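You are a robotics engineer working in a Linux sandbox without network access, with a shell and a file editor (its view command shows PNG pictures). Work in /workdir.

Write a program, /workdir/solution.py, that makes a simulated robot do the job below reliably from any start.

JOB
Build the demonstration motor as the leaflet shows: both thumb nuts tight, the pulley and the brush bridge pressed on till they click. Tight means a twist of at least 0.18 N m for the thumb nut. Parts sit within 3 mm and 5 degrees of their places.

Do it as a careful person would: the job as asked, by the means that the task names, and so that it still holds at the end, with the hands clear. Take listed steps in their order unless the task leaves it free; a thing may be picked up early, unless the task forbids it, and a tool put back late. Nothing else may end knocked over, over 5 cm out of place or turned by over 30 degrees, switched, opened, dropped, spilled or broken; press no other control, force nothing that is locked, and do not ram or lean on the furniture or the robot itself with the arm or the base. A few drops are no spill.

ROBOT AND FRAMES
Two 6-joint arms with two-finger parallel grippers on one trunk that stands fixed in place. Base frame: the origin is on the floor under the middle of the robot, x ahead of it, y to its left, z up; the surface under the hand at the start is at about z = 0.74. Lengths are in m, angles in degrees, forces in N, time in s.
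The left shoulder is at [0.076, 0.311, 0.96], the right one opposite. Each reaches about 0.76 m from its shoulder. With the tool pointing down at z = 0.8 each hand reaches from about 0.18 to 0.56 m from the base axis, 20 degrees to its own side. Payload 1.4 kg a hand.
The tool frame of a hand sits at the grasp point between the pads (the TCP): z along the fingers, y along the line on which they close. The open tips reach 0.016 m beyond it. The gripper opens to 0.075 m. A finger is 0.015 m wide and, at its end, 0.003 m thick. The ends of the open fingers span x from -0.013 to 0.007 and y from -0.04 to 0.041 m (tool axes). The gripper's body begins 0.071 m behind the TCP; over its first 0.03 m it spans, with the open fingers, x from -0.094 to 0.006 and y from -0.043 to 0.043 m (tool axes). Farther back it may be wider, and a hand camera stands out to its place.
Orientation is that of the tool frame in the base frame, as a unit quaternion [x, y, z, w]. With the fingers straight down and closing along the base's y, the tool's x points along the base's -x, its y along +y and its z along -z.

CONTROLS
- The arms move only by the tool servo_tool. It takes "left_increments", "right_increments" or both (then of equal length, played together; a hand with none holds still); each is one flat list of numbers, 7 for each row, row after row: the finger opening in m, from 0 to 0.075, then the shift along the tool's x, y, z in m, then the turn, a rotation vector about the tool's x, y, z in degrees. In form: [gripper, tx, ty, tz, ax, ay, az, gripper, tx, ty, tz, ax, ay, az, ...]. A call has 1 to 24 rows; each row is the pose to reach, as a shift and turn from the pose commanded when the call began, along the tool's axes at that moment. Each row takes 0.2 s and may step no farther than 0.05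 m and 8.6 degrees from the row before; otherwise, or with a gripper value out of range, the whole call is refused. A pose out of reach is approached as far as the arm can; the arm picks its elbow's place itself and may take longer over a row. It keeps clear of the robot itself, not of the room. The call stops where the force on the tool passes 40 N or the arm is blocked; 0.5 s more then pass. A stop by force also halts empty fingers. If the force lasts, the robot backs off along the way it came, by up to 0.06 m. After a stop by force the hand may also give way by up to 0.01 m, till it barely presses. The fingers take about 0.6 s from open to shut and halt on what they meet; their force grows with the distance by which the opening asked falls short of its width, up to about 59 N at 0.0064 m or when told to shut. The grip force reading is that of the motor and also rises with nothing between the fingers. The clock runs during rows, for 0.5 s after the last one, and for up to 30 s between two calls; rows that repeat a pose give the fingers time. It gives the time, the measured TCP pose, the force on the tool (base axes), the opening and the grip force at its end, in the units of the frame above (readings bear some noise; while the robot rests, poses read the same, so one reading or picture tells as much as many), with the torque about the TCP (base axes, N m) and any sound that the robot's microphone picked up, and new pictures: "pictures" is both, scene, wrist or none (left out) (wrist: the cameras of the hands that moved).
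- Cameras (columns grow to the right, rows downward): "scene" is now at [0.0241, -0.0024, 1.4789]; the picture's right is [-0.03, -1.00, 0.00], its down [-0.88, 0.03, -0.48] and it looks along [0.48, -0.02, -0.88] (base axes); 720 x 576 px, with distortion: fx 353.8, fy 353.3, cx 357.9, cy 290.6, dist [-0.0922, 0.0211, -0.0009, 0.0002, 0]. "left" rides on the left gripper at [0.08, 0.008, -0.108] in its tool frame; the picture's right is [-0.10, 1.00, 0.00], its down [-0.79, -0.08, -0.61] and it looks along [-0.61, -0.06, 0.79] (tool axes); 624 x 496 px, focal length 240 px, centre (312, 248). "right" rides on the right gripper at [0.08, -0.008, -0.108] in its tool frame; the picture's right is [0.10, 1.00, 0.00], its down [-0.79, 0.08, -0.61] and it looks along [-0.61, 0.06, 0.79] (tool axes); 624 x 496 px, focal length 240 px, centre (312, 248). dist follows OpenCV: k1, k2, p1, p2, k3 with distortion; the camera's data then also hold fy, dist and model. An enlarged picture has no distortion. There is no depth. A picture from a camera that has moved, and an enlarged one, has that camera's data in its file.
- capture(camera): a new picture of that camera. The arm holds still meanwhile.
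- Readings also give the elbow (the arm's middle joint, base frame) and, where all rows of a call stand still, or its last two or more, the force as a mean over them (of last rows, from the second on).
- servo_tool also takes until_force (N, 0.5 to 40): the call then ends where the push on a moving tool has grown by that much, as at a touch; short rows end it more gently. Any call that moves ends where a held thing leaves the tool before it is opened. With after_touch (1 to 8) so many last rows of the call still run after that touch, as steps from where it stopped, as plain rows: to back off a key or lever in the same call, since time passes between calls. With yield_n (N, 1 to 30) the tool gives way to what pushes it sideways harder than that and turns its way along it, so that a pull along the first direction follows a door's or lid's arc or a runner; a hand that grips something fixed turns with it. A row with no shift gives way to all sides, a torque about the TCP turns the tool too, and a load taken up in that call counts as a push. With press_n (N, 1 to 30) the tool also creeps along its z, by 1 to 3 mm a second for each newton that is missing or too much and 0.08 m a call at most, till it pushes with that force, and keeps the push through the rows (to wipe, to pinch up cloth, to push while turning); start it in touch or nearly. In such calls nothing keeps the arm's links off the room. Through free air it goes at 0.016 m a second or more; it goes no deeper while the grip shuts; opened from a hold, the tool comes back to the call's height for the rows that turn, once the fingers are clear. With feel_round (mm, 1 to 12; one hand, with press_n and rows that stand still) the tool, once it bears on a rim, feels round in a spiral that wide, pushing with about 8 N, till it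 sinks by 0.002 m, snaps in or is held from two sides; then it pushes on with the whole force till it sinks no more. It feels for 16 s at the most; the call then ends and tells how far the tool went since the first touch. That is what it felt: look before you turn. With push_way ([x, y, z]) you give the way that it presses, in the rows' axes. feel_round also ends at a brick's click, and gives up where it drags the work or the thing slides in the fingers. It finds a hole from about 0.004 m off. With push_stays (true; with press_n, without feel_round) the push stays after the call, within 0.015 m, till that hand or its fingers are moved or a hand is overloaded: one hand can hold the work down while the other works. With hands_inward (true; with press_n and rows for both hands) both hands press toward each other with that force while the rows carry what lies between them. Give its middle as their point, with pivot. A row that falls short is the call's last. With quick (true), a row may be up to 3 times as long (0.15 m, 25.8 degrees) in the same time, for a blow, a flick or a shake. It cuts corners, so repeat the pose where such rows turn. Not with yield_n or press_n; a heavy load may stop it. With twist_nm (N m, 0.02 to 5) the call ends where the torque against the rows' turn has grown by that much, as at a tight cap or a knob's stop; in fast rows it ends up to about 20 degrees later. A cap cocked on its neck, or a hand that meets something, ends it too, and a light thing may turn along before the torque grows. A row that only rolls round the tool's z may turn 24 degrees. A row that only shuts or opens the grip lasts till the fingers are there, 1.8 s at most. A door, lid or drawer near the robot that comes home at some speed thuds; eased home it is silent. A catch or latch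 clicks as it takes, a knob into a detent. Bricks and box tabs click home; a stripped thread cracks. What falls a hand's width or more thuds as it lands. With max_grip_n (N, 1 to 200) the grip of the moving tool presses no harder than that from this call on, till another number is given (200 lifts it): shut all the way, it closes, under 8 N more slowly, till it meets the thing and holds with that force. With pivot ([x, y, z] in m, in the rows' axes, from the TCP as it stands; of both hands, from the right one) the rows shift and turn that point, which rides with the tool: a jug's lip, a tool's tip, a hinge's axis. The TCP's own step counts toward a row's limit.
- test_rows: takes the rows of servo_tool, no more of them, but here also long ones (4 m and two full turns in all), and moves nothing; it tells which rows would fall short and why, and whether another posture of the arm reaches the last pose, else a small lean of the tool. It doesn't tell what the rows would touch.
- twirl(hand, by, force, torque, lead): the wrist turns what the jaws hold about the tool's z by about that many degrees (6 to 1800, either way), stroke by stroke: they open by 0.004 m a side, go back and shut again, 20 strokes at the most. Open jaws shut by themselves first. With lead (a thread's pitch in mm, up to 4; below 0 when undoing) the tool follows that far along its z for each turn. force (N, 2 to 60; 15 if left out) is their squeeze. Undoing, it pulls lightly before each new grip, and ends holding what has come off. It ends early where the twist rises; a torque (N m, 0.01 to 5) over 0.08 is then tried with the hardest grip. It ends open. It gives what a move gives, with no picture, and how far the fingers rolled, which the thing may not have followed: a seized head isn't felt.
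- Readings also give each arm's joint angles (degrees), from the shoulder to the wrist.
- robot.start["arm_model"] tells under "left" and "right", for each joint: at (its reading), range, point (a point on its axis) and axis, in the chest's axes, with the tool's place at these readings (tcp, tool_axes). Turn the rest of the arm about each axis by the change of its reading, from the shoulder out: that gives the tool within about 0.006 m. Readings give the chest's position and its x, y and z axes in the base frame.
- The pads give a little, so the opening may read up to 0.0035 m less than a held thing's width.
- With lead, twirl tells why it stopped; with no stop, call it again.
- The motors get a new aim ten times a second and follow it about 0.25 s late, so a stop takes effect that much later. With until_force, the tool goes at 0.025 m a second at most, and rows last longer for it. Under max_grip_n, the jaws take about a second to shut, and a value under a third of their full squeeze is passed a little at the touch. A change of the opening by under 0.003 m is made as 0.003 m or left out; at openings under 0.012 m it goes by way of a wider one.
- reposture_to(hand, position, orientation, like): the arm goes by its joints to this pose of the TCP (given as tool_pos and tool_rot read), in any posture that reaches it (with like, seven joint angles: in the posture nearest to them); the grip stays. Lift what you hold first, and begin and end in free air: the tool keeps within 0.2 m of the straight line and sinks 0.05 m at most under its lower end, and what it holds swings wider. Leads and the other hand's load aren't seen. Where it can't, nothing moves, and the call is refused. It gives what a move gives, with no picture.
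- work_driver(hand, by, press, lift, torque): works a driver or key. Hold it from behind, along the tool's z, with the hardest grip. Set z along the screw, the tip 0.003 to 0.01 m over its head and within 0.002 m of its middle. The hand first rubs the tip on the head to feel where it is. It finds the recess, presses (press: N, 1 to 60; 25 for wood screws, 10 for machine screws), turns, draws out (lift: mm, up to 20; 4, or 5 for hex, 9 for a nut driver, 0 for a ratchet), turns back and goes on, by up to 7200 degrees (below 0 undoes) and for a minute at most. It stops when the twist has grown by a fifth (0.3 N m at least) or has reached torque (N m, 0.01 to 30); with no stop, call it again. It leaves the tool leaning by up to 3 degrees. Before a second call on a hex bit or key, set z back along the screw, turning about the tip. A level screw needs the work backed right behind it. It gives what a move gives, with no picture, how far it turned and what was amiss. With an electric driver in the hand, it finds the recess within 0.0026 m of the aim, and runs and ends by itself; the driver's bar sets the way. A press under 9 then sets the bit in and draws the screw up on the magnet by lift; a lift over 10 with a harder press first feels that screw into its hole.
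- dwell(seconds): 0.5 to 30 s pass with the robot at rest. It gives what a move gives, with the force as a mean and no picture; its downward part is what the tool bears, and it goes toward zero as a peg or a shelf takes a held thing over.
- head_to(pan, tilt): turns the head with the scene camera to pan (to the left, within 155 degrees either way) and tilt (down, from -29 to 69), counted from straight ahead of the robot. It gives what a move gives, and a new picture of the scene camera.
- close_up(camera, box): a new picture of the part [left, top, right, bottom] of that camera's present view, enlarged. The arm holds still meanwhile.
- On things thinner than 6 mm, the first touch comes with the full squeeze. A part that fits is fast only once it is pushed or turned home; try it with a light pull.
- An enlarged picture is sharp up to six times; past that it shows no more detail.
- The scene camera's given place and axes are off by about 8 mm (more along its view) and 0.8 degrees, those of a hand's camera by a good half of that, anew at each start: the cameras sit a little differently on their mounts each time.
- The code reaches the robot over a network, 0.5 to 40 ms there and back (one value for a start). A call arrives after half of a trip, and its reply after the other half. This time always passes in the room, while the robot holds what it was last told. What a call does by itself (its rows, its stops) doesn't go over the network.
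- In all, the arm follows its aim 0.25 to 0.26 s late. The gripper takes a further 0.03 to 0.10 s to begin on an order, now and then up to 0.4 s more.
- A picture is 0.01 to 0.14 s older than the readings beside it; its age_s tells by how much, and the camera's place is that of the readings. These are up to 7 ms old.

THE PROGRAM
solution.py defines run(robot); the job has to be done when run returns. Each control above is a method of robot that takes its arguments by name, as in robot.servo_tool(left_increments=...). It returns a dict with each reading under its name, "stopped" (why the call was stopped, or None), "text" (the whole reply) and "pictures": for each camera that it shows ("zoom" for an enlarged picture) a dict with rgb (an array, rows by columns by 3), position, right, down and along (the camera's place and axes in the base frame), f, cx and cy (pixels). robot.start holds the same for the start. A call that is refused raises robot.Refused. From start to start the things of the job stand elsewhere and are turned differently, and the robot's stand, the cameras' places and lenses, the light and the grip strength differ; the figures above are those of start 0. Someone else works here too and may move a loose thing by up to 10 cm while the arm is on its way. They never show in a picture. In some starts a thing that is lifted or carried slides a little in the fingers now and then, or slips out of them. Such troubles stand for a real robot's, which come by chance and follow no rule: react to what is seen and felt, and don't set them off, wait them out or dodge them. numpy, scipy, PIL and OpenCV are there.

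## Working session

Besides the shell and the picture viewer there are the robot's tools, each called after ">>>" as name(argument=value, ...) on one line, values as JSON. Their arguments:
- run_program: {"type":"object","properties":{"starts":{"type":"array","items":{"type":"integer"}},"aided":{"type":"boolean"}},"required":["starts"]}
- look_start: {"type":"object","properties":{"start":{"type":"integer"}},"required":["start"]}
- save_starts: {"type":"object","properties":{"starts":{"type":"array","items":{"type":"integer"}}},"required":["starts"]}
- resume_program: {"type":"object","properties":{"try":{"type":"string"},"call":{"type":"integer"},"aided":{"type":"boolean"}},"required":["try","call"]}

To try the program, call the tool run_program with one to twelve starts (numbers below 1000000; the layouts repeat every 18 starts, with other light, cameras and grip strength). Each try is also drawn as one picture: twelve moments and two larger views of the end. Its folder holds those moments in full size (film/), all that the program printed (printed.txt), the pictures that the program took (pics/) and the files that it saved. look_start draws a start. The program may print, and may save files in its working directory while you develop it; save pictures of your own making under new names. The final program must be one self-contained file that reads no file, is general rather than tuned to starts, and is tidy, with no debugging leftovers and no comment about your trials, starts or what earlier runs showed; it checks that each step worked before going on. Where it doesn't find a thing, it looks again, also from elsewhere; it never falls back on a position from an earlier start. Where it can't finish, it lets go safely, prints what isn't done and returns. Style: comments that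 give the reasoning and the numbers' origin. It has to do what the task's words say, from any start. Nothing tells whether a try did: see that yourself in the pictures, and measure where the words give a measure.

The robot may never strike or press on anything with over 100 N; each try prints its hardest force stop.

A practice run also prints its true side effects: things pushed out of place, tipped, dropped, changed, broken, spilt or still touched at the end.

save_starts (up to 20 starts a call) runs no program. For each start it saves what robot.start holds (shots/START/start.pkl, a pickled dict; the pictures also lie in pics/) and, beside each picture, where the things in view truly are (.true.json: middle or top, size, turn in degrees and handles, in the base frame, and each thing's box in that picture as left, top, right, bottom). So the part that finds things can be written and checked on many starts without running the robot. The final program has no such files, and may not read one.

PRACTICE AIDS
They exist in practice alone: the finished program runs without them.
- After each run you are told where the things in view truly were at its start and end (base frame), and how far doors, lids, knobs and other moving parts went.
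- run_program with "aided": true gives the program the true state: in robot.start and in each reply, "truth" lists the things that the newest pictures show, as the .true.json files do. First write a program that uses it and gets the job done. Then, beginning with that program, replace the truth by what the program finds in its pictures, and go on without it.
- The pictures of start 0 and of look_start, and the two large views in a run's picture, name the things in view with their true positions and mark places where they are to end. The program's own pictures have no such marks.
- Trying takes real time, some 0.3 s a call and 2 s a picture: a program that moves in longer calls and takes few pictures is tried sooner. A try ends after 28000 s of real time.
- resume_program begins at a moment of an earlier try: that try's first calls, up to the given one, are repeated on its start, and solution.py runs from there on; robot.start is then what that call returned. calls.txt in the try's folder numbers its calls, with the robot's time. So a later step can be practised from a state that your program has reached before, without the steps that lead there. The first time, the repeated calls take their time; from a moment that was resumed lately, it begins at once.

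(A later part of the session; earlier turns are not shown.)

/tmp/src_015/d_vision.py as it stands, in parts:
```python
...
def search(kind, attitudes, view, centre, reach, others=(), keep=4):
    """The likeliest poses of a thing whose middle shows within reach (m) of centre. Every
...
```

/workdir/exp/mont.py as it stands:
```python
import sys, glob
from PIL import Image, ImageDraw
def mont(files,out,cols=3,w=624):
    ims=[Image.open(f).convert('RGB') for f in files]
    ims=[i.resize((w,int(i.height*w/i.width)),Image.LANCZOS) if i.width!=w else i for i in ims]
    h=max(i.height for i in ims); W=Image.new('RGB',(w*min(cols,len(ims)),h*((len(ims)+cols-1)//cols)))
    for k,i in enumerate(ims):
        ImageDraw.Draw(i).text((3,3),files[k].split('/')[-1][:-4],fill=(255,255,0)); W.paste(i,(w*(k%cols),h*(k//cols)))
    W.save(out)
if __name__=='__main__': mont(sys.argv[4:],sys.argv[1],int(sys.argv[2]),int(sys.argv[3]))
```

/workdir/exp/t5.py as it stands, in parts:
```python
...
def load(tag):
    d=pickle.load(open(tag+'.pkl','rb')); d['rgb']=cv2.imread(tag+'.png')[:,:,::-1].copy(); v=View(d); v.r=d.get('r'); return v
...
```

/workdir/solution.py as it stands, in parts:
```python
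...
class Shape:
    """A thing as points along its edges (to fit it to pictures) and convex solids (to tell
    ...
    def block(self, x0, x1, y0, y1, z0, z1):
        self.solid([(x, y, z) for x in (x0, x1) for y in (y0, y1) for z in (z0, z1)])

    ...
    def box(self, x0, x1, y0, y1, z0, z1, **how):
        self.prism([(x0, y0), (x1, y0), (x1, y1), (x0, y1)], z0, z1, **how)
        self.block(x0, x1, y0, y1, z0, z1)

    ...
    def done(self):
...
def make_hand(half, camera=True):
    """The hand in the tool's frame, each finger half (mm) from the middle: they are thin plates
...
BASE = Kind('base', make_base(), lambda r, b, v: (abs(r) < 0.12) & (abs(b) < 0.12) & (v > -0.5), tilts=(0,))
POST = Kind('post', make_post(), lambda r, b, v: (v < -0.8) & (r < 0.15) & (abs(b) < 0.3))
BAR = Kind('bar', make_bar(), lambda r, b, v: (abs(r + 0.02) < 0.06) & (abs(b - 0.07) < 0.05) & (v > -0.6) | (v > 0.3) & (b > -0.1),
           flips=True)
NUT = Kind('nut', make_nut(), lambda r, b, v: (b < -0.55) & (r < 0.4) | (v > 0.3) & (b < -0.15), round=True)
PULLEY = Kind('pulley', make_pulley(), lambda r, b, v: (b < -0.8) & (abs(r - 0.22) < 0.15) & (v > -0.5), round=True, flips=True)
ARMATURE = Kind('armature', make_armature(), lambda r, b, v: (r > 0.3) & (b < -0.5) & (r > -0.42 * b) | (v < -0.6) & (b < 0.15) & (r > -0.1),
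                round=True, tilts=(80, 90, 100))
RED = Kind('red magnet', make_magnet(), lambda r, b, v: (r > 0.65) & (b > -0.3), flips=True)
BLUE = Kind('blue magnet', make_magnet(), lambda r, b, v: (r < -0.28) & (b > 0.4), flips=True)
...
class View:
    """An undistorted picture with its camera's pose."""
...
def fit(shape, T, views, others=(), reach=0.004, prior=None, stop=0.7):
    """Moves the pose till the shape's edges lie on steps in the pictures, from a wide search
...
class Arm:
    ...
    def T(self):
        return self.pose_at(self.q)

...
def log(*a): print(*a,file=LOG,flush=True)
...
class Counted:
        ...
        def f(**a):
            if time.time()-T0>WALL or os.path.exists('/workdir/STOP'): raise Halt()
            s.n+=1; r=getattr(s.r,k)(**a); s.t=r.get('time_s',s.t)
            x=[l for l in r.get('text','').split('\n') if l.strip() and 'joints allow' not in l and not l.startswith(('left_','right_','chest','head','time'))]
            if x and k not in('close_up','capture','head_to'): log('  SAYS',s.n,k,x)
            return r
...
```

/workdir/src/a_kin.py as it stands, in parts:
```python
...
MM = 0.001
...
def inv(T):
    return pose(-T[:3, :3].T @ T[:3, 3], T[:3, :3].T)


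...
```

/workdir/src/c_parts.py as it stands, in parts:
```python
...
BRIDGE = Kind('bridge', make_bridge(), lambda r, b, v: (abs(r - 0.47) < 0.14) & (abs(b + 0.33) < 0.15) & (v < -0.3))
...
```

View /tmp/m.png

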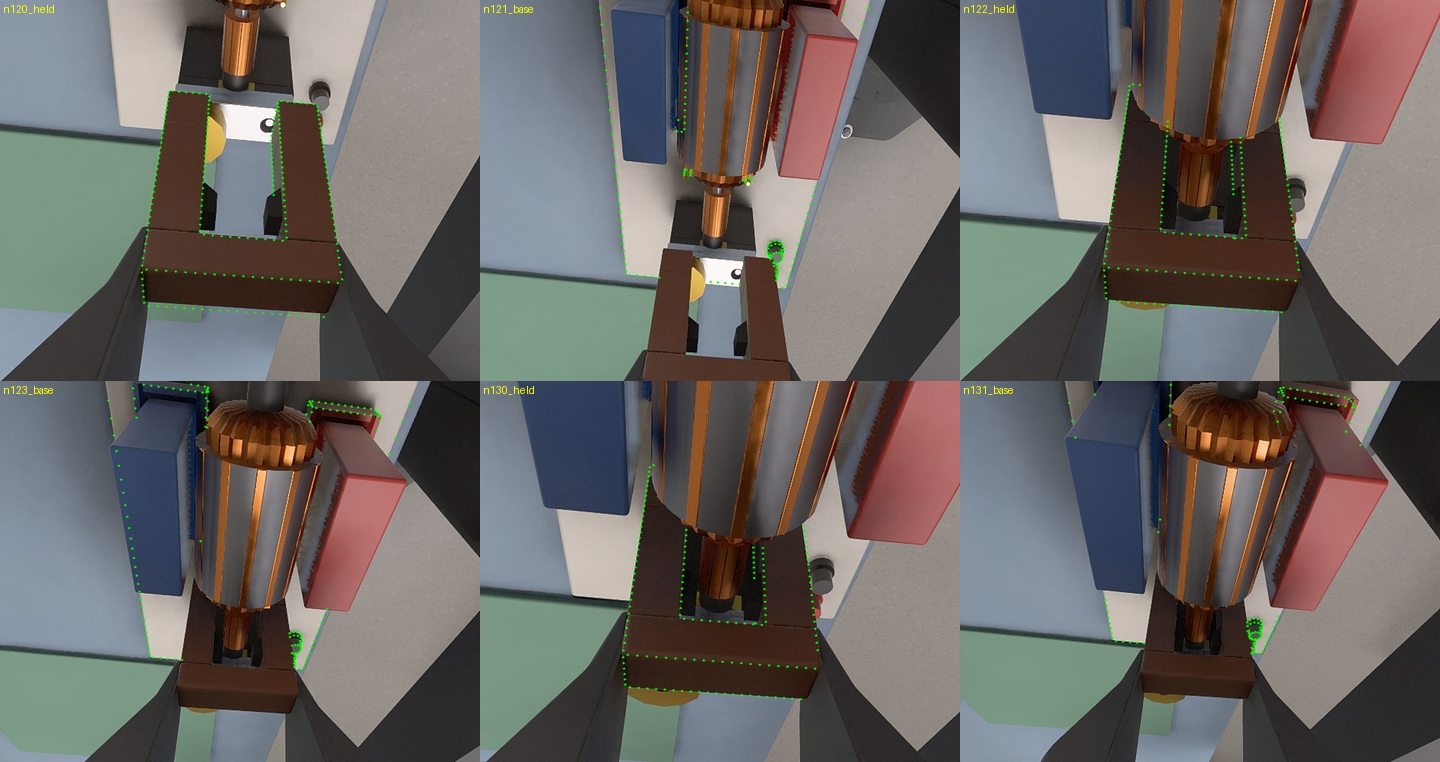

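```bash
cd /workdir/runs/025_start27; python3 - <<'E'
import cv2,numpy as np,json
a=cv2.imread('n119_held.png'); b=cv2.imread('n119_held.jpg'); print(a.shape)
g=(255*(a/255.)**0.45).astype(np.uint8)
c=cv2.imread('n118_sight.png'); c=(255*(c/255.)**0.45).astype(np.uint8)
d=cv2.imread('n115_sight.png'); d=(255*(d/255.)**0.45).astype(np.uint8)
cv2.imwrite('/tmp/a.png',g);cv2.imwrite('/tmp/c.png',c);cv2.imwrite('/tmp/d.png',d)
t=json.load(open('/workdir/shots/0/pics/000_scene.true.json')) if 0 else None
E
python3 ../../exp/mont.py /tmp/m.png 2 640 /tmp/a.png n119_held.jpg /tmp/c.png /tmp/d.png; grep -h -o '"name": "brush bridge"[^}]*' /workdir/shots/0/*/*scene.true.json /workdir/shots/0/*scene.true.json 2>/dev/null | head -2; cat ../../src/d_vision.py | sed -n 1,175p
```

```text
(496, 624, 3)
"name": "brush bridge", "centre": [0.528, -0.424, 0.752], "size": [0.016, 0.052, 0.08], "yaw": -51.0, "tilt": 90, "foot_top_z": [0.74, 0.764], "box": [500, 240, 538, 271]


# ---------------------------------------------------------------- fitting shapes to pictures

def camera_of(picture):
    u, _, vt = np.linalg.svd(np.array([picture['right'], picture['down'], picture['along']]).T)
    return pose(picture['position'], u @ vt)


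class View:
    """An undistorted picture with its camera's pose."""

    def __init__(self, picture, T=None, white=None):
        self.picture, self.rgb, self.white = picture, np.asarray(picture['rgb']), white
        self.f, self.c = picture['f'], np.array([picture['cx'], picture['cy']]) - 0.5
        self.T = camera_of(picture) if T is None else T
        self.eye = self.T[:3, 3]
        self.size = np.array(self.rgb.shape[1::-1])
        self.blurred = {}

    def project(self, P):
        X = (np.asarray(P) - self.eye) @ self.T[:3, :3]
        return self.c + self.f * X[..., :2] / np.maximum(X[..., 2:], 1e-4)

    def ray(self, uv):
        uv = np.asarray(uv, float)
        return np.concatenate([(uv - self.c) / self.f, np.ones_like(uv[..., :1])], -1) @ self.T[:3, :3].T

    def on_level(self, uv, z):
        d = self.ray(uv)
        return self.eye + d * (z - self.eye[2]) / d[..., 2:]

    def inside(self, uv, border=4):
        return np.all((uv > border) & (uv < self.size - 1 - border), axis=-1)

    def around(self, P, half, grain):
        """The picture within half (m) of a point, redrawn at grain (m) to the pixel."""
        zoom = (P - self.eye) @ self.T[:3, 2] / (self.f * grain)
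        n = int(2 * half / grain)
        shift = n / 2 - zoom * self.project(P)
        source = self.rgb if zoom > 0.75 else self.smooth(0.4 / zoom)
        rgb = cv2.warpAffine(source, np.c_[zoom * np.eye(2), shift], (n, n), borderMode=cv2.BORDER_REPLICATE)
        cx, cy = zoom * self.c + shift + 0.5
        return View({'rgb': rgb, 'f': self.f * zoom, 'cx': cx, 'cy': cy}, self.T, self.white)

    def tones(self):
        if 'tones' not in self.blurred:
            self.blurred['tones'] = tones(self.smooth(1), np.float32(self.white))
        return self.blurred['tones']

    def smooth(self, sigma):
        sigma = round(sigma * 2) / 2
        if sigma not in self.blurred:
            self.blurred[sigma] = cv2.GaussianBlur(self.rgb.astype(np.float32), (0, 0), sigma)
        return self.blurred[sigma]


def outline(shape, T, eye):
    """Points and directions (base frame) of the edges that face the eye, and their indices."""
    to_eye = apply(inv(T), eye) - shape.P
    to_eye /= np.linalg.norm(to_eye, axis=1, keepdims=True)
    a, b = (shape.N1 * to_eye).sum(1), (shape.N2 * to_eye).sum(1)
    keep = np.flatnonzero(np.where(shape.sharp, np.maximum(a, b) > 0.06, a * b < 0))
    P, D, both = shape.P[keep], shape.D[keep], shape.N1[keep] + shape.N2[keep]
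    # A rounded edge shows where the sight line grazes it, or else at the middle of its arc.
    graze = np.cross(D, to_eye[keep])
    graze *= np.sign((graze * both).sum(1, keepdims=True))
    out = np.where((a * b < 0)[keep, None], graze, both)
    P = P + shape.bevel[keep, None] * (out / (np.linalg.norm(out, axis=1, keepdims=True) + 1e-9) - both)
    return apply(T, P), D @ T[:3, :3].T, keep


def normals(view, P, D):
    uv = view.project(P)
    t = view.project(P + 1e-4 * D) - uv
    t /= np.linalg.norm(t, axis=-1, keepdims=True) + 1e-12
    return uv, np.stack([-t[..., 1], t[..., 0]], -1)


def in_sight(shape, T, view, others=()):
    """The edge points that the picture can show: places, pixels, normals and indices."""
    P, D, index = outline(shape, T, view.eye)
    uv, n = normals(view, P, D)
    ok = view.inside(uv)
    ok[ok] = ~hidden(view.eye, apply(T, shape.P[index[ok]]), [(shape, T), *others])
    return P[ok], uv[ok], n[ok], index[ok]


def steps_across(view, uv, n, reach):
    """Up to three steps in tone along each normal: their offsets (px) and how sure each is."""
    pitch = max(1.0, reach / 12)
    s = np.arange(-int(reach / pitch) - 2, int(reach / pitch) + 3) * pitch
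    t = np.c_[n[:, 1], -n[:, 0]]
    image, profile = view.smooth(max(1.0, 0.7 * pitch)), 0
    for k in (-3, -1, 1, 3):
        grid = (uv[:, None] + s[:, None] * n[:, None] + k * math.sqrt(pitch) * t[:, None]).astype(np.float32)
        profile = profile + cv2.remap(image, grid, None, cv2.INTER_LINEAR, borderMode=cv2.BORDER_REPLICATE) / 4
    g = np.linalg.norm(profile[:, 2:] - profile[:, :-2], axis=2) / 2
    left, mid, right = g[:, :-2], g[:, 1:-1], g[:, 2:]
    peak = np.where((mid > left) & (mid >= right), mid, 0)
    where = s[2:-2] + pitch * 0.5 * (left - right) / np.minimum(left - 2 * mid + right, -1e-9) * (peak > 0)
    peak = peak / (profile[:, 2:-2].mean(2) + 24)       # as contrast, so dim light changes nothing
    best = np.argsort(-peak, axis=1)[:, :3]
    peak = np.take_along_axis(peak, best, 1)
    return np.take_along_axis(where, best, 1), peak ** 3 / (peak ** 3 + 0.028 ** 3)


class Fit:
    """A fitted pose; support is the share of the edge points in sight that found a step."""

    def __init__(self, T, support=0.0, count=0, info=None):
        self.T, self.support, self.count, self.info = T, support, count, info


def fit(shape, T, views, others=(), reach=0.004, prior=None, stop=0.7):
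    """Moves the pose till the shape's edges lie on steps in the pictures, from a wide search
    (reach, m) down to a narrow one. others: (shape, pose) pairs that may hide it.
    prior: (pose, 6 standard deviations: m along, then degrees about the base's axes)."""
    middle = shape.corners.mean(0)
    T0, spread = prior or (T, (0.02, 0.02, 0.02, 20, 20, 20))
    stiff = 1 / (np.array(spread) * np.r_[1, 1, 1, [np.pi / 180] * 3]) ** 2
    scale = [v.f / max(np.linalg.norm(apply(T, middle) - v.eye), 0.05) for v in views]
    width, last = reach, False
    while not last:
        last = width * max(scale) <= 4.5 * stop
        seen = []
        for view, px in zip(views, scale):
            P, uv, n, _ = in_sight(shape, T, view, others)
            if len(P) > 3:
                r = max(width * px, 3.0)
                seen.append((view, apply(inv(T), P), uv, n, *steps_across(view, uv, n, r), r))
        if not seen:
            return Fit(T)
        for shrink in (0.5, 0.4, 0.3, 0.25):
            c = apply(T, middle)
            H = np.diag(stiff)
            g = stiff * np.r_[apply(T0, middle) - c, rotvec(T0[:3, :3] @ T[:3, :3].T)]
            found = count = 0
            for view, local, uv, n, offset, sure, r in seen:
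                P = apply(T, local)
                X = (P - view.eye) @ view.T[:3, :3]
                miss = offset - ((view.project(P) - uv) * n).sum(1, keepdims=True)
                sigma = max(r * shrink, stop)
                w = sure * np.exp(-0.5 * (miss / sigma) ** 2)
                w /= w.sum(1, keepdims=True) + 0.15
                d = (np.c_[n, -(n * X[:, :2]).sum(1) / X[:, 2]] * (view.f / X[:, 2:])) @ view.T[:3, :3].T
                J = np.c_[d, np.cross(P - c, d)]
                # Neighbouring points err together, so each counts as a fraction of a measurement.
                H += 0.2 / sigma ** 2 * (J.T * w.sum(1)) @ J
                g += 0.2 / sigma ** 2 * J.T @ (w * miss).sum(1)
                found += (sure * np.exp(-0.5 * (miss / (2 * stop)) ** 2)).max(1).sum()
                count += len(P)
            x = np.linalg.solve(H, g)
            T = pose(c + x[:3], turn(x[3:])) @ pose(-c) @ T
        width *= 0.55
    return Fit(T, found / count, count, H)


def edge_maps(view):
    """For each of 8 directions, how surely a step across it lies within a pixel or two."""
    image = view.smooth(0.5)
    gx, gy = (cv2.Sobel(image, -1, i, 1 - i, scale=1 / 8) / (image.mean(2, keepdims=True) + 24) for i in (1, 0))
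    a, b = (gx * gx - gy * gy).sum(2), (2 * gx * gy).sum(2)
    maps = []
    for t in np.arange(8) * np.pi / 4:
        g = np.maximum(a * math.cos(t) + b * math.sin(t) - 0.6 * np.hypot(a, b), 0) / 0.4
        maps.append(cv2.GaussianBlur(cv2.dilate(g / (g + 0.05 ** 2), np.ones((2, 2))), (0, 0), 0.9))
    return np.array(maps, np.float32)


def tones(rgb, white):
    """Logarithms of red over green, of blue over green and of brightness, all against the white
    of the base's plate, so that the light's colour and strength drop out."""
    A = np.log((rgb / white + 0.03) / 1.03)
    return A[..., 0] - A[..., 1], A[..., 2] - A[..., 1], A.max(-1)
```

View /tmp/m.png

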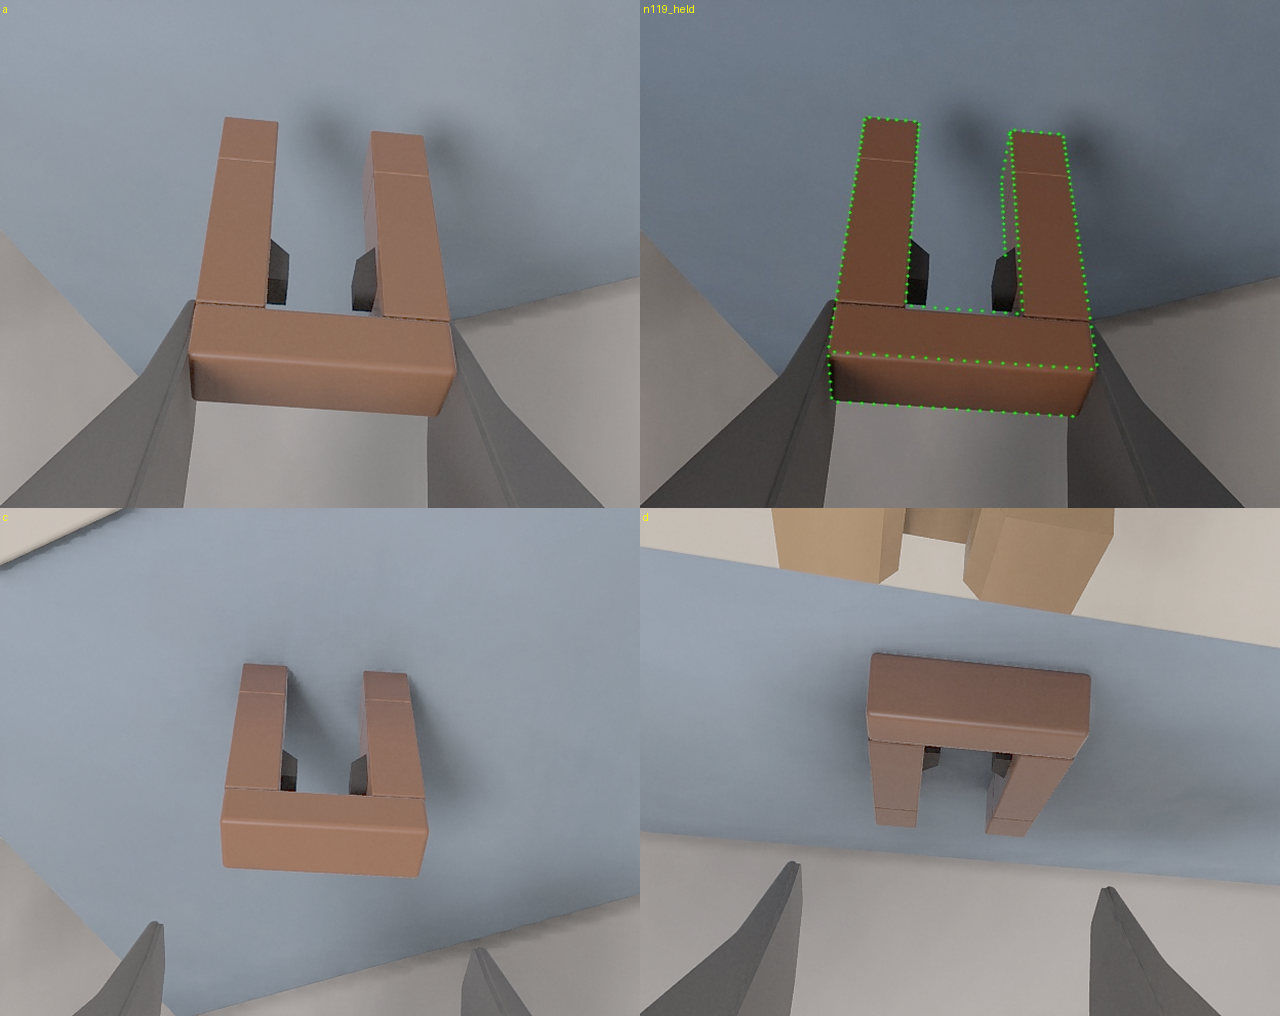

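```bash
cd /workdir; sed -n 1,112p src/b_model.py; python3 - <<'E'
import pickle
d=pickle.load(open('/workdir/runs/025_start27/n119_held.pkl','rb')); print(d.keys(), d['r']['name'], len(d['r']['things']))
E
```

```text
# ---------------------------------------------------------------- shapes

class Shape:
    """A thing as points along its edges (to fit it to pictures) and convex solids (to tell
    what hides or touches what). Sizes are given in mm and kept in m."""

    def __init__(self, step=2.0):
        self.step, self.rows, self.solids = step, [], []

    def edge(self, a, b, n1, n2, sharp=True, bevel=0.0, step=None):
        """A straight edge between two faces. One that isn't sharp shows only as an outline."""
        a, b = np.array(a, float), np.array(b, float)
        length = np.linalg.norm(b - a)
        n = max(1, int(length / (step or self.step) + 0.5))
        for t in (np.arange(n) + 0.5) / n:
            self.rows.append(np.r_[(a + t * (b - a)) * MM, (b - a) / length, n1, n2, sharp, bevel * MM])

    def solid(self, corners):
        V = np.array(corners, float) * MM
        planes = np.unique(ConvexHull(V).equations.round(7), axis=0)
        self.solids.append((planes, V))

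    def block(self, x0, x1, y0, y1, z0, z1):
        self.solid([(x, y, z) for x in (x0, x1) for y in (y0, y1) for z in (z0, z1)])

    def prism(self, outline, lo, hi, axis=2, bevel=0.0, ends=(0, 1), step=None):
        """Edges of a counter-clockwise outline drawn out along an axis."""
        def at(p, h):
            return np.roll([p[0], p[1], h], axis - 2)
        pts = np.array(outline, float)
        sides = [at(unit((q[1] - p[1], p[0] - q[0])), 0) for p, q in zip(pts, np.roll(pts, -1, 0))]
        for i, (p, q) in enumerate(zip(pts, np.roll(pts, -1, 0))):
            for k in ends:
                self.edge(at(p, (lo, hi)[k]), at(q, (lo, hi)[k]), sides[i], at((0, 0), 2 * k - 1), True, bevel, step)
            sharp = sides[i] @ sides[i - 1] < 0.8
            self.edge(at(p, lo), at(p, hi), sides[i], sides[i - 1], sharp, bevel * sharp, step)

    def box(self, x0, x1, y0, y1, z0, z1, **how):
        self.prism([(x0, y0), (x1, y0), (x1, y1), (x0, y1)], z0, z1, **how)
        self.block(x0, x1, y0, y1, z0, z1)

    def cylinder(self, r, lo, hi, centre=(0, 0), axis=2, n=20, ends=(0, 1), step=None):
        self.prism(circle(r, n) + centre, lo, hi, axis, ends=ends, step=step)
        self.solid([np.roll([*p, h], axis - 2) for p in circle(r, min(n, 10)) + centre for h in (lo, hi)])

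    def ring(self, r, h, facing, centre=(0, 0), axis=2, step=99):
        """The rim of a hole in a flat face."""
        pts = [np.roll([*p, h], axis - 2) for p in circle(r, 12) * 1.035 + centre]
        normal = np.roll([0, 0, facing], axis - 2)
        for p, q in zip(pts, pts[1:] + pts[:1]):
            self.edge(p, q, normal, normal, step=step)

    def done(self):
        A = np.array(self.rows).reshape(-1, 14)
        self.P, self.D, self.N1, self.N2 = A[:, 0:3], A[:, 3:6], A[:, 6:9], A[:, 9:12]
        self.sharp, self.bevel = A[:, 12] > 0, A[:, 13]
        self.corners = np.vstack([V for _, V in self.solids])
        spread = np.random.default_rng(0).uniform(self.corners.min(0), self.corners.max(0), (2000, 3))
        self.filling = spread[depth_in(self, spread) > 0.0008][:60]
        self.low, self.high = self.corners.min(0), self.corners.max(0)
        seams = np.vstack([np.linspace(V[i], V[j], 2 + int(np.linalg.norm(V[i] - V[j]) / 0.006)) for _, V in self.solids
                           for face in ConvexHull(V).simplices for i, j in zip(face, np.roll(face, 1))])
        seams = seams[np.unique(np.rint(seams / 0.004), axis=0, return_index=True)[1]]
        self.skin = np.vstack([self.corners, seams[depth_in(self, seams) < 0.0005]])
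        self.sides = {}
        del self.rows
        return self

    def exposed(self, way):
        """Which edge points the shape itself leaves in sight from about this direction."""
        key = tuple(np.rint(4 * way).astype(int))
        if key not in self.sides:
            self.sides[key] = ~hidden(unit(key), self.P, [(self, np.eye(4))])
        return self.sides[key]


def circle(r, n):
    a = np.arange(n) * 2 * np.pi / n
    return r * np.c_[np.cos(a), np.sin(a)]


def depth_in(shape, P):
    """How deep (m) points lie in a shape; outside, about their distance from it, below 0."""
    return -np.min([(P @ planes[:, :3].T + planes[:, 3]).max(1) for planes, _ in shape.solids], axis=0)


def hidden(eye, P, things, margin=0.0004):
    """Which points lie behind a solid of the (shape, pose) pairs, seen from the eye."""
    out = np.zeros(len(P), bool)
    for shape, T in things:
        back = inv(T)
        o, Q = apply(back, eye), apply(back, P)
        for planes, _ in shape.solids:
            start = (planes[:, :3] @ o + planes[:, 3] + margin)[:, None]
            rate = planes[:, :3] @ (Q - o).T
            rate[np.abs(rate) < 1e-12] = 1e-12
            t = -start / rate
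            out |= np.where(rate < 0, t, 0).max(0) < np.where(rate > 0, t, 1).min(0)
    return out


def clearance(A, B, far=0.03):
    """The gap (m) between two (shape, pose) pairs, up to far; below 0 where they overlap."""
    least = far
    for (a, S), (b, T) in ((A, B), (B, A)):
        P = apply(inv(T) @ S, a.skin)
        P = P[np.all((P > b.low - far) & (P < b.high + far), axis=1)]
        if len(P):
            least = min(least, -depth_in(b, P).max())
    return least
dict_keys(['f', 'cx', 'cy', 'position', 'right', 'down', 'along', 'r']) bridge 15
```

```bash
cd /workdir; cat > exp/t7.py <<'E'
import os,sys,glob; os.chdir('/tmp'); exec(open('/workdir/solution.py').read())
def load(f):
    d=pickle.load(open(f,'rb')); d['rgb']=cv2.imread(f[:-4]+'.png')[:,:,::-1]; return View(d,None,d['r']['white']),d['r']
KINDS=[BASE,ARMATURE,RED,BLUE,POST,POST,PULLEY,BAR,BAR,NUT,NUT]
def groups():
    out=[]
    for run in sorted(glob.glob('/workdir/runs/025_start*')):
        g=None
        for l in open(run+'/log.txt'):
            if l.startswith('pick'): g=[] if ' bridge ' in l else None; out.append((run[-7:],g)) if g is not None else 0
            if g is not None and '_held bridge' in l:
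                v,r=load(run+'/'+l.split()[0]+'.pkl'); T=r['things']
                if len(T)>=13: g.append((l.split()[0][:4],v,T[0],[(make_hand(25.5,False),T[1])]+[(k.shape,S) for k,S in zip(KINDS,T[2:])]))
    return [(n,g) for n,g in out if g]
def bridge(bev=1.2,zb=66.5,lb=0.3,yi=12,t=8,top=80,w=26,front=True,z0=0,brush=None,tl=None):
    s=Shape(2.5); tl=tl or t
    s.box(-t,t,-w,w,zb,top,bevel=bev)
    n=len(s.rows)
    if not front:
        for r in s.rows: r[12]=0
    for k in (-1,1):
        s.box(-tl,tl,*sorted((k*yi,k*w)),z0,zb+1.5,bevel=lb,ends=(0,))
        if brush: s.box(-brush[0],brush[0],*sorted((k*brush[1],k*(yi+1))),brush[2],brush[3])
        else: s.block(-4,4,k*7,k*12,45,56)
    return s.done()
if __name__=='__main__':
    G=groups(); print([(n,len(g)) for n,g in G])
    first=[g[0] for n,g in G]
    def score(**a):
        s=bridge(**a); return np.mean([fit(s,T,[v],o,0.002,(T,(.003,.001,.003,2,6,2)),0.5).support for _,v,T,o in first])
    P=dict(bev=1.2,zb=66.5,lb=0.3,yi=12,t=8,top=80,w=26,z0=0,front=False); best=score(**P); print(best)
    for it in range(2):
        for k,st in (('bev',.4),('zb',.4),('lb',.3),('yi',.2),('t',.3),('top',.4),('w',.2)):
            for d in (1,-1):
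                for _ in range(4):
                    Q=dict(P); Q[k]=round(P[k]+d*st,2)
                    if Q[k]<0: break
                    s=score(**Q)
                    if s<=best+.001: break
                    best,P=s,Q
        print(best,P,flush=True)
E
timeout 550 python3 exp/t7.py
```

```text
[('start18', 2), ('start18', 2), ('start18', 12), ('start18', 10), ('start18', 14), ('start18', 5), ('start18', 2), ('start18', 3), ('start24', 2), ('start24', 2), ('start24', 3), ('start26', 2), ('start26', 2), ('start26', 4), ('start26', 3), ('start27', 2), ('start27', 2), ('start27', 13), ('start27', 3), ('start28', 2), ('start28', 9), ('start29', 2), ('start29', 2), ('start29', 3)]
0.8477298723485225
0.8477298723485225 {'bev': 1.2, 'zb': 66.5, 'lb': 0.3, 'yi': 12, 't': 8, 'top': 80, 'w': 26, 'z0': 0, 'front': False}
0.8477298723485225 {'bev': 1.2, 'zb': 66.5, 'lb': 0.3, 'yi': 12, 't': 8, 'top': 80, 'w': 26, 'z0': 0, 'front': False}
```

```bash
cd /workdir; cat > exp/t8.py <<'E'
exec(open('/workdir/exp/t7.py').read().split("if __name__")[0])
G=groups(); first=[g[0] for n,g in G]
def score(s): return np.mean([fit(s,T,[v],o,0.002,(T,(.003,.001,.003,2,6,2)),0.5).support for _,v,T,o in first])
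P=dict(bev=1.2,zb=66.5,lb=0.3,yi=12,t=8,top=80,w=26,z0=0,front=False)
for k,vs in (('bev',(0,.6,1.8,2.4)),('zb',(65.5,66,67,68)),('lb',(0,.6,1)),('yi',(11.6,12.4)),('t',(7.5,8.5)),('front',(True,))):
    print(k,[(v,round(score(bridge(**{**P,k:v})),3)) for v in vs],flush=True)
for name,s in (('old',BRIDGE.shape),('new',bridge(**P)),('new front',bridge(**{**P,'front':True}))):
    print(name)
    for n,g in G:
        if len(g)<3: continue
        T0=g[0][2]; T0=fit(s,T0,[g[0][1]],g[0][3],0.003,(T0,(.003,.0005,.003,1.5,6,1.5))).T
        r=[fit(s,T0,[v],o,0.003,(T0,(.001,.0005,.001,1.5,2,1.5))) for _,v,T,o in g[1:8]]
        print(' ',n,' '.join('%4.1f/%4.1f(%d)'%((inv(T0)@f.T)[0,3]/MM,(inv(T0)@f.T)[2,3]/MM,100*f.support) for f in r))
E
timeout 550 python3 exp/t8.py
```

```text
bev [(0, np.float64(0.8)), (0.6, np.float64(0.826)), (1.8, np.float64(0.792)), (2.4, np.float64(0.753))]
zb [(65.5, np.float64(0.815)), (66, np.float64(0.838)), (67, np.float64(0.814)), (68, np.float64(0.775))]
lb [(0, np.float64(0.844)), (0.6, np.float64(0.837)), (1, np.float64(0.805))]
yi [(11.6, np.float64(0.733)), (12.4, np.float64(0.756))]
t [(7.5, np.float64(0.766)), (8.5, np.float64(0.785))]
front [(True, np.float64(0.806))]
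old
  start18 -0.5/ 0.7(82) -0.9/-0.0(74) -0.6/-0.1(78) -0.0/-0.1(85) -3.8/-0.3(80) -0.1/-0.0(85) -1.3/ 0.1(80)
  start18 -0.2/ 0.1(78) -3.1/-0.2(77) -0.2/ 0.3(78) -3.4/-0.1(80) -0.2/ 0.3(78) -3.3/-0.1(78) -0.1/ 0.2(80)
  start18 -0.0/ 0.1(82) -0.0/ 0.0(83)  0.0/ 0.1(82) -0.0/ 0.0(84) -0.0/ 0.0(85) -0.0/ 0.1(81) -0.0/ 0.1(81)
  start18 -0.1/ 0.1(83) -0.1/-0.2(82) -0.1/ 0.2(83) -0.1/-0.2(79)
  start18 -0.1/-0.2(85) -0.4/-0.4(83)
  start24  0.0/-0.5(82) -1.1/-0.5(79)
  start26 -1.9/ 0.5(67) -0.0/ 0.0(75)  0.6/-0.1(69)
  start26  0.0/ 0.0(85)  0.3/-0.5(55)
  start27 -0.6/ 1.0(81)  0.3/ 0.1(81)  0.4/ 0.1(82) -0.6/ 1.0(82) -1.3/ 0.2(73)  0.3/ 0.1(82) -0.6/ 1.0(81)
  start27 -0.3/ 1.0(34)  0.4/-0.6(27)
  start28 -1.3/-0.3(78)  0.5/ 0.2(79) -0.5/ 1.0(81) -2.5/-0.8(78) -0.6/ 1.0(81) -2.7/-0.9(77) -0.6/ 1.0(81)
  start29  0.1/-0.2(80) -2.7/-0.9(80)
new
  start18 -0.1/ 0.0(85) -0.6/ 0.3(79)  0.1/ 0.2(79) -0.0/-0.0(88) -0.5/ 0.2(75) -0.1/ 0.0(88)  0.2/ 0.3(81)
  start18 -0.2/ 0.0(88)  0.3/ 0.4(73) -0.1/ 0.1(89) -0.9/ 0.3(75) -0.1/ 0.2(87) -0.2/ 0.4(73) -0.0/ 0.1(89)
  start18  0.0/-0.0(87)  0.0/-0.0(87)  0.1/ 0.0(86)  0.0/-0.1(89)  0.0/-0.0(88)  0.1/ 0.0(86)  0.0/-0.0(90)
  start18 -0.1/ 0.3(89) -0.1/ 0.1(86) -0.0/ 0.0(88)  0.1/ 0.2(83)
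  start18 -0.1/-0.2(91)  0.6/ 0.1(89)
  start24 -0.4/ 0.1(84) -0.7/ 0.2(78)
  start26 -0.2/ 0.2(83)  0.4/ 0.3(89)  0.2/ 0.2(85)
  start26  0.0/-0.0(87)  0.4/-0.3(59)
  start27 -0.0/ 0.1(93)  0.0/ 0.1(87)  0.2/ 0.0(87) -0.0/ 0.0(93) -0.0/ 0.1(86) -0.0/ 0.1(87) -0.0/ 0.0(93)
  start27  2.9/-0.1(41) -0.2/-0.4(27)
  start28  0.1/-0.0(93)  0.4/ 0.1(86)  0.0/-0.0(93)  0.2/ 0.0(88)  0.0/ 0.0(92)  0.3/ 0.0(87) -0.0/-0.0(93)
  start29 -0.1/ 0.2(88)  0.6/ 0.2(86)
new front
  start18 -0.1/-0.0(83) -0.2/ 0.3(80) -0.0/ 0.2(81) -0.1/-0.0(85)  0.3/ 0.2(78) -0.1/ 0.0(85) -0.1/ 0.2(82)
  start18 -0.0/ 0.1(84)  0.1/ 0.4(75)  0.0/ 0.1(85)  0.2/ 0.5(79)  0.0/ 0.2(83)  0.2/ 0.4(77)  0.2/ 0.1(86)
  start18  0.1/-0.1(86)  0.1/-0.0(86)  0.2/ 0.0(86)  0.1/-0.1(88)  0.1/-0.0(87)  0.2/ 0.0(85)  0.1/-0.1(88)
  start18 -0.1/ 0.2(87) -0.1/ 0.1(85)  0.0/ 0.1(85)  0.1/ 0.2(83)
  start18 -0.1/-0.3(86)  0.7/ 0.0(86)
  start24 -0.3/ 0.2(82) -0.1/ 0.4(78)
  start26 -0.2/ 0.2(77)  0.4/ 0.3(82)  1.2/ 0.2(80)
  start26  0.0/-0.0(88)  0.9/-0.4(52)
  start27 -0.1/ 0.0(85)  1.2/ 0.4(77)  1.0/ 0.3(76) -0.1/-0.0(84)  1.1/ 0.4(77)  1.3/ 0.4(78) -0.1/ 0.0(84)
  start27 -0.8/ 0.5(42)  1.3/-0.5(25)
  start28  0.0/-0.0(84)  1.0/ 0.3(77) -0.0/-0.0(85)  1.1/ 0.3(78) -0.1/-0.0(83)  1.2/ 0.4(78) -0.1/-0.0(85)
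  start29 -0.2/ 0.2(85) -1.5/-0.1(82)
```

```bash
cd /workdir; cat > exp/stat.py <<'E'
import sys,glob,re,numpy as np,collections
runs=sorted(sum((glob.glob('/workdir/runs/%s_start*'%r) for r in sys.argv[1:]),[]))
held=collections.defaultdict(list); ins=collections.defaultdict(list)
for run in runs:
    first=True; kind=None; cur=None
    for l in open(run+'/log.txt'):
        if l.startswith('pick'): first=True; kind=re.search(r'pick \w+ (.*) lean',l).group(1); cur=None; lean=re.search(r'lean (\S+)',l).group(1)
        m=re.match(r'n\d+_held ([a-z ]+) ([\d.]+) (\d+) \[(.*)\]',l)
        if m:
            if not first: held[m.group(1)].append([float(m.group(2))]+[float(x) for x in m.group(4).split()])
            first=False
        if l.startswith('lined') and cur is None: cur=[run.split('start')[1],0,0]; ins[kind].append(cur)
        if cur and re.match(r'  feed [a-z(]',l): cur[1]+=1
        if cur and l.startswith('BACK OFF'): cur[2]+=1
np.set_printoptions(precision=2,suppress=True)
for k,v in held.items(): v=np.array(v); print(k,len(v),'sup %.2f'%v[:,0].mean(),'p90',np.percentile(np.abs(v[:,1:]),90,axis=0))
for k,v in ins.items(): print(k,' '.join('%s:%d%s'%(a,b,'B'*c) for a,b,c in v))
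E
python3 exp/stat.py 025
```

```text
post 68 sup 0.87 p90 [0.2 0.  0.3 0.1 0.4 0.1]
armature 37 sup 0.83 p90 [0.1  0.1  0.3  0.48 0.38 0.1 ]
bar 139 sup 0.88 p90 [0.22 0.1  0.7  0.4  1.32 0.3 ]
nut 48 sup 0.83 p90 [0.23 0.1  0.33 0.4  0.33 3.2 ]
pulley 20 sup 0.85 p90 [0.12 0.01 0.21 0.62 0.21 0.52]
red magnet 14 sup 0.88 p90 [0.37 0.17 0.4  0.3  0.57 0.47]
blue magnet 21 sup 0.90 p90 [0.5 0.1 0.3 0.4 2.  0.2]
bridge 82 sup 0.81 p90 [1.29 0.1  0.99 0.3  2.69 0.5 ]
post 18:0 18:5 19:1B 19:0 20:2 20:8 21:0 21:0 22:1 22:1 23:0 23:1 24:0 24:3 25:0 25:3 26:14 26:2 27:0 27:1 28:0 28:5 29:1 29:1
armature 18:3 18:0 19:3 20:0 21:0 22:0 23:3 24:3 25:0 26:3 27:3 27:1 28:0 29:3 29:0
bar 18:1 18:0 19:4 19:3 20:0 20:1 21:1 21:5 22:1 22:4 23:49BBBB 24:74BBBB 24:60BBB 24:0 25:0 25:59BBBB 25:92BBBB 25:9 26:18B 26:0 27:0 27:0 28:0 28:1 29:2 29:1
nut 18:0 18:0 20:8B 21:0 24:1B 24:1 26:1B 26:0 27:0 27:0 28:0 28:0 29:0 29:0
pulley 18:0 24:0 26:0 27:0 28:12 29:7
red magnet 18:0 24:0 26:1 27:3 28:0 29:0
blue magnet 18:0 24:7 26:1 27:0 28:0 29:1
bridge 18:8BBBB 18:4BBBB 18:38BBBB 18:5 18:0 24:0 26:2 26:0 27:38BBB 28:3BBB 29:1
```

```bash
cd /workdir; ./lg 025_start23 'PLAN armature' 52 | cut -c1-120 | grep -v SAYS; for s in 18 27 29; do echo == $s;  ./lg 025_start$s 'PLAN armature' 300 | grep -B9 -m1 "TROUBLE the armature" | cut -c1-120; done
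```

```text
PLAN armature 1.1 [('r', -90, 44, (0.0), (0.1))] cpu 0.1
n018_sight armature 0.88 0.002 [-0.1 -0. 0.3] [-0.2 -0.1 0.2]
pick right armature lean -90 w 43.4/44.4 [-0.2 -0. 0.5 -0. 0. -0. ] drop 1.8 [-0.77 -0.85 2.43]
n019_held armature 0.88 281 [-0.1 0.1 -0.3 -0.4 0.1 -0. ]
n020_held armature 0.87 281 [ 0.1 0. 0. -0.4 -0.2 0. ]
n021_base 0.84 314 [-5.2 2. 0.2 0.2 0. -0.1]
n022_held armature 0.85 271 [-0.1 -0. 0. -0. -0.1 0. ]
n023_base 0.82 337 [0.2 0.6 0.1 0.3 0. 0. ]
lined [-1.1 -1. 9.8 -0.5 0.2 -0.1]
 feed 0 [ 0.9 -0.5 6. -0.1 -0.1 -0.1] [ 0.2 0.3 -3.5]
 feed 1 [-0. 0.8 3.9 0.1 -0.1 0.2] [ 2.1 0.5 -0.6]
 feed wiggle 2 [-1.2 1.1 3.6 0.4 0.3 0.1] [ 2.4 1.3 -0.3]
n024_held armature 0.86 277 [ 0. 0. -0.3 0.1 1.3 -0.1]
n025_base 0.82 322 [ 1. 0.9 -0.1 0.4 -0.1 -0.1]
 feed look 3 [-1.3 0.8 5.2 0.3 0.7 0.1] [ 2.9 1.1 -2.1]
 feed wiggle 4 [-2.1 -0.1 5.4 0.2 0.4 -0.1] [ 0.5 -0.3 -1.8]
 home [-2.2 -0.4 4.8 0.1 0.5 -0. ] [ 1.3 -0.7 4.1]
n026_base 0.86 345 [ 1. 0.3 -0.1 0.3 -0. 0. ]
n027_seated armature 0.80 291 [-2.3 -0.3 4.5] [-2.4 0.5 -0.2]
n028_base 0.89 402 [ 1.3 0.2 -0.1 0.3 0.3 0. ]
n029_seated armature 0.60 294 [0.8 1.2 1. ] [-0.7 0.4 -0.2]
CHECKPOINT 2 call 204 sim 274 wall 370 cpu 29
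PLAN bar at the commutator end 1.3 [('l', 0, 52, (0.0), (0.0))] cpu 0.1
n030_sight bar 0.91 0.009 [-0.1 2.3 -0.6] [-5.3 -0.3 5.7]
pick left bar lean 0 w 51.2/52.0 [-0.7 -1.4 -0.4 0.1 -0. -0.1] drop 4.0 [-0.3 0.06 2.59]
n031_held bar 0.82 124 [ 2.2 0.2 -2. 0.1 0.5 0.6]
n032_held bar 0.85 123 [ 0.2 -0.1 -0.3 1. -0.2 0.7]
n033_base 0.72 307 [ 1.5 -2.2 2.9 -0.3 0.3 -0.2]
n034_held bar 0.85 124 [-0. -0. 0.1 0.2 0.1 0.1]
n035_base 0.75 275 [ 0.5 0.5 1.8 -0.2 0.2 0.2]
lined [ 0.4 -0.5 26. -0. 0. 0. ]
 feed 0 [-0.1 -0.2 22. -0. 0. 0. ] [-0.1 0.4 0.5]
 feed 0 [-0.5 0.1 16.9 -0.1 -0.1 -0.2] [0.7 0.5 0.4]
 feed 0 [ 0.6 1.4 11.8 -0. -0.1 0.2] [-0.3 0.3 0.9]
 feed 0 [-1. 0.2 9.3 -0.1 -0.1 0. ] [ 0.5 -0.2 2.9]
 feed 1 [ 0.3 1. 9.1 -0.1 -0.2 -0.1] [0.6 0.2 4.8]
 feed wiggle 2 [ 0.2 0.1 9. -0.4 0. -0.2] [-0.8 2.5 3.3]
n036_held bar 0.88 123 [ 0. -0. 0. -0.1 0.2 -0. ]
n037_base 0.77 234 [ 0.4 0.4 1.5 -0.2 0.4 0.1]
 feed look 3 [-0.5 -0.4 9.4 -0.2 -0.2 -0.1] [1.1 1.1 2.8]
 feed wiggle 4 [-0.6 -0.1 9.3 -0.3 0.2 -0.3] [0.6 0.5 4.8]
 feed (1.3, 0) 5 [0.2 1.7 9.2 0.3 0.2 0.1] [0. 0.5 2.9]
 feed (-1.3, 0) 6 [-1.1 -0.7 9.2 -0.2 -0.2 -0. ] [0.4 0.1 3.4]
 feed (0, 1.3) 7 [ 0.2 0.4 9.2 -0.3 -0.2 -0. ] [ 1.2 -0.5 3.8]
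 feed (0, -1.3) 8 [-0.6 -0.3 9.9 -0. 0. 0.2] [-0.5 0. 4.3]
 feed wiggle 9 [ 0.1 0.5 9.3 -0.2 0.1 -0.5] [ 1.2 -0.2 3.9]
 feed (2.4, 0) 10 [1.4 1.4 9.3 0.2 0.1 0.1] [-1.1 0.3 1.9]
 feed (-2.4, 0) 11 [-1.5 0. 9.3 -0.2 -0.1 0.1] [1.1 0.1 4.4]
 feed (0, 2.4) 12 [-0.3 1.3 9.1 -0.1 -0.2 -0. ] [ 0.2 -1. 5.1]
 feed (0, -2.4) 13 [-1.1 -0.7 9.4 0.1 -0.1 -0. ] [-1.2 0.6 1.2]
BACK OFF
n038_held bar 0.85 123 [ 0. 0. -0.1 0.1 -0.4 0.1]
== 18
 feed look 3 [-1.4 1. 6.4 0.1 0.4 0.1] [ 1.1 -0.3 0. ]
 feed wiggle 4 [-1. 1.7 6.1 0.3 0.4 0.7] [1.6 0.7 0.5]
 home [-1.4 1.4 2.7 0.4 0.4 0.1] [0.3 0. 2.6]
n028_base 0.85 362 [0.5 0.8 1.1 0.4 0.1 0.2]
n029_seated armature 0.84 278 [-0.8 0.8 2.8] [1.5 2.7 0.1]
n030_base 0.88 433 [ 2. 1.2 1. 0.6 0.5 -0.1]
n031_seated armature 0.78 302 [-1.8 0.7 3.1] [0.2 2.4 0.2]
n032_base 0.86 428 [0.5 1. 1. 0.1 0.4 0.3]
n033_seated armature 0.81 294 [-1. -0.2 2.4] [1.9 2.4 0.2]
TROUBLE the armature doesn't sit in its place
== 27
 feed look 3 [ 2.2 -0.6 5.8 -0. -0.4 0.2] [-1.6 -0.9 -2.8]
 feed wiggle 4 [ 0.4 0.9 6. 0.4 -0.1 -0.5] [-0.9 -1.7 -1.2]
 home [ 1.1 -0. 3.7 0.5 -0.2 -0.1] [0.3 0.5 1. ]
n026_base 0.85 395 [-1. 0.2 0.2 -0.2 0.5 0.1]
n027_seated armature 0.82 308 [1.3 0.6 3.6] [-1.3 -2.9 -0. ]
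n028_base 0.87 326 [-0.5 1.6 0.1 -0.2 0.7 -0.2]
n029_seated armature 0.81 316 [1.4 0.2 3.2] [-1.2 -3.1 0.2]
n030_base 0.90 336 [ 0.7 1. -0. -0.3 0. -0.1]
n031_seated armature 0.81 279 [2.5 1.2 3.2] [ 0.2 -2.4 0.1]
TROUBLE the armature doesn't sit in its place
== 29
 feed look 3 [-0.6 1.9 5.8 0.4 0.7 0.4] [ 1.9 1.8 -2. ]
 feed wiggle 4 [-1.4 0.1 6.3 0.2 0.4 -0.4] [-0.1 1. -4.5]
 home [-1. 1.3 4. 0.3 0.2 -0.1] [0.9 1.4 4.2]
n031_base 0.81 355 [ 2.3 -0.6 0.8 0.2 0.1 0. ]
n032_seated armature 0.84 304 [-1.7 0. 4.6] [ 1.8 0.8 -0.5]
n033_base 0.84 404 [ 1.4 -0.1 1.3 0. 0.5 0. ]
n034_seated armature 0.82 318 [-2. -0.8 4.5] [ 2.4 0.4 -0.3]
n035_base 0.80 366 [ 2.1 -0.3 1. 0.1 0. -0. ]
n036_seated armature 0.87 302 [-1.5 0.1 4.9] [-0.5 0.9 -0.4]
TROUBLE the armature doesn't sit in its place
```

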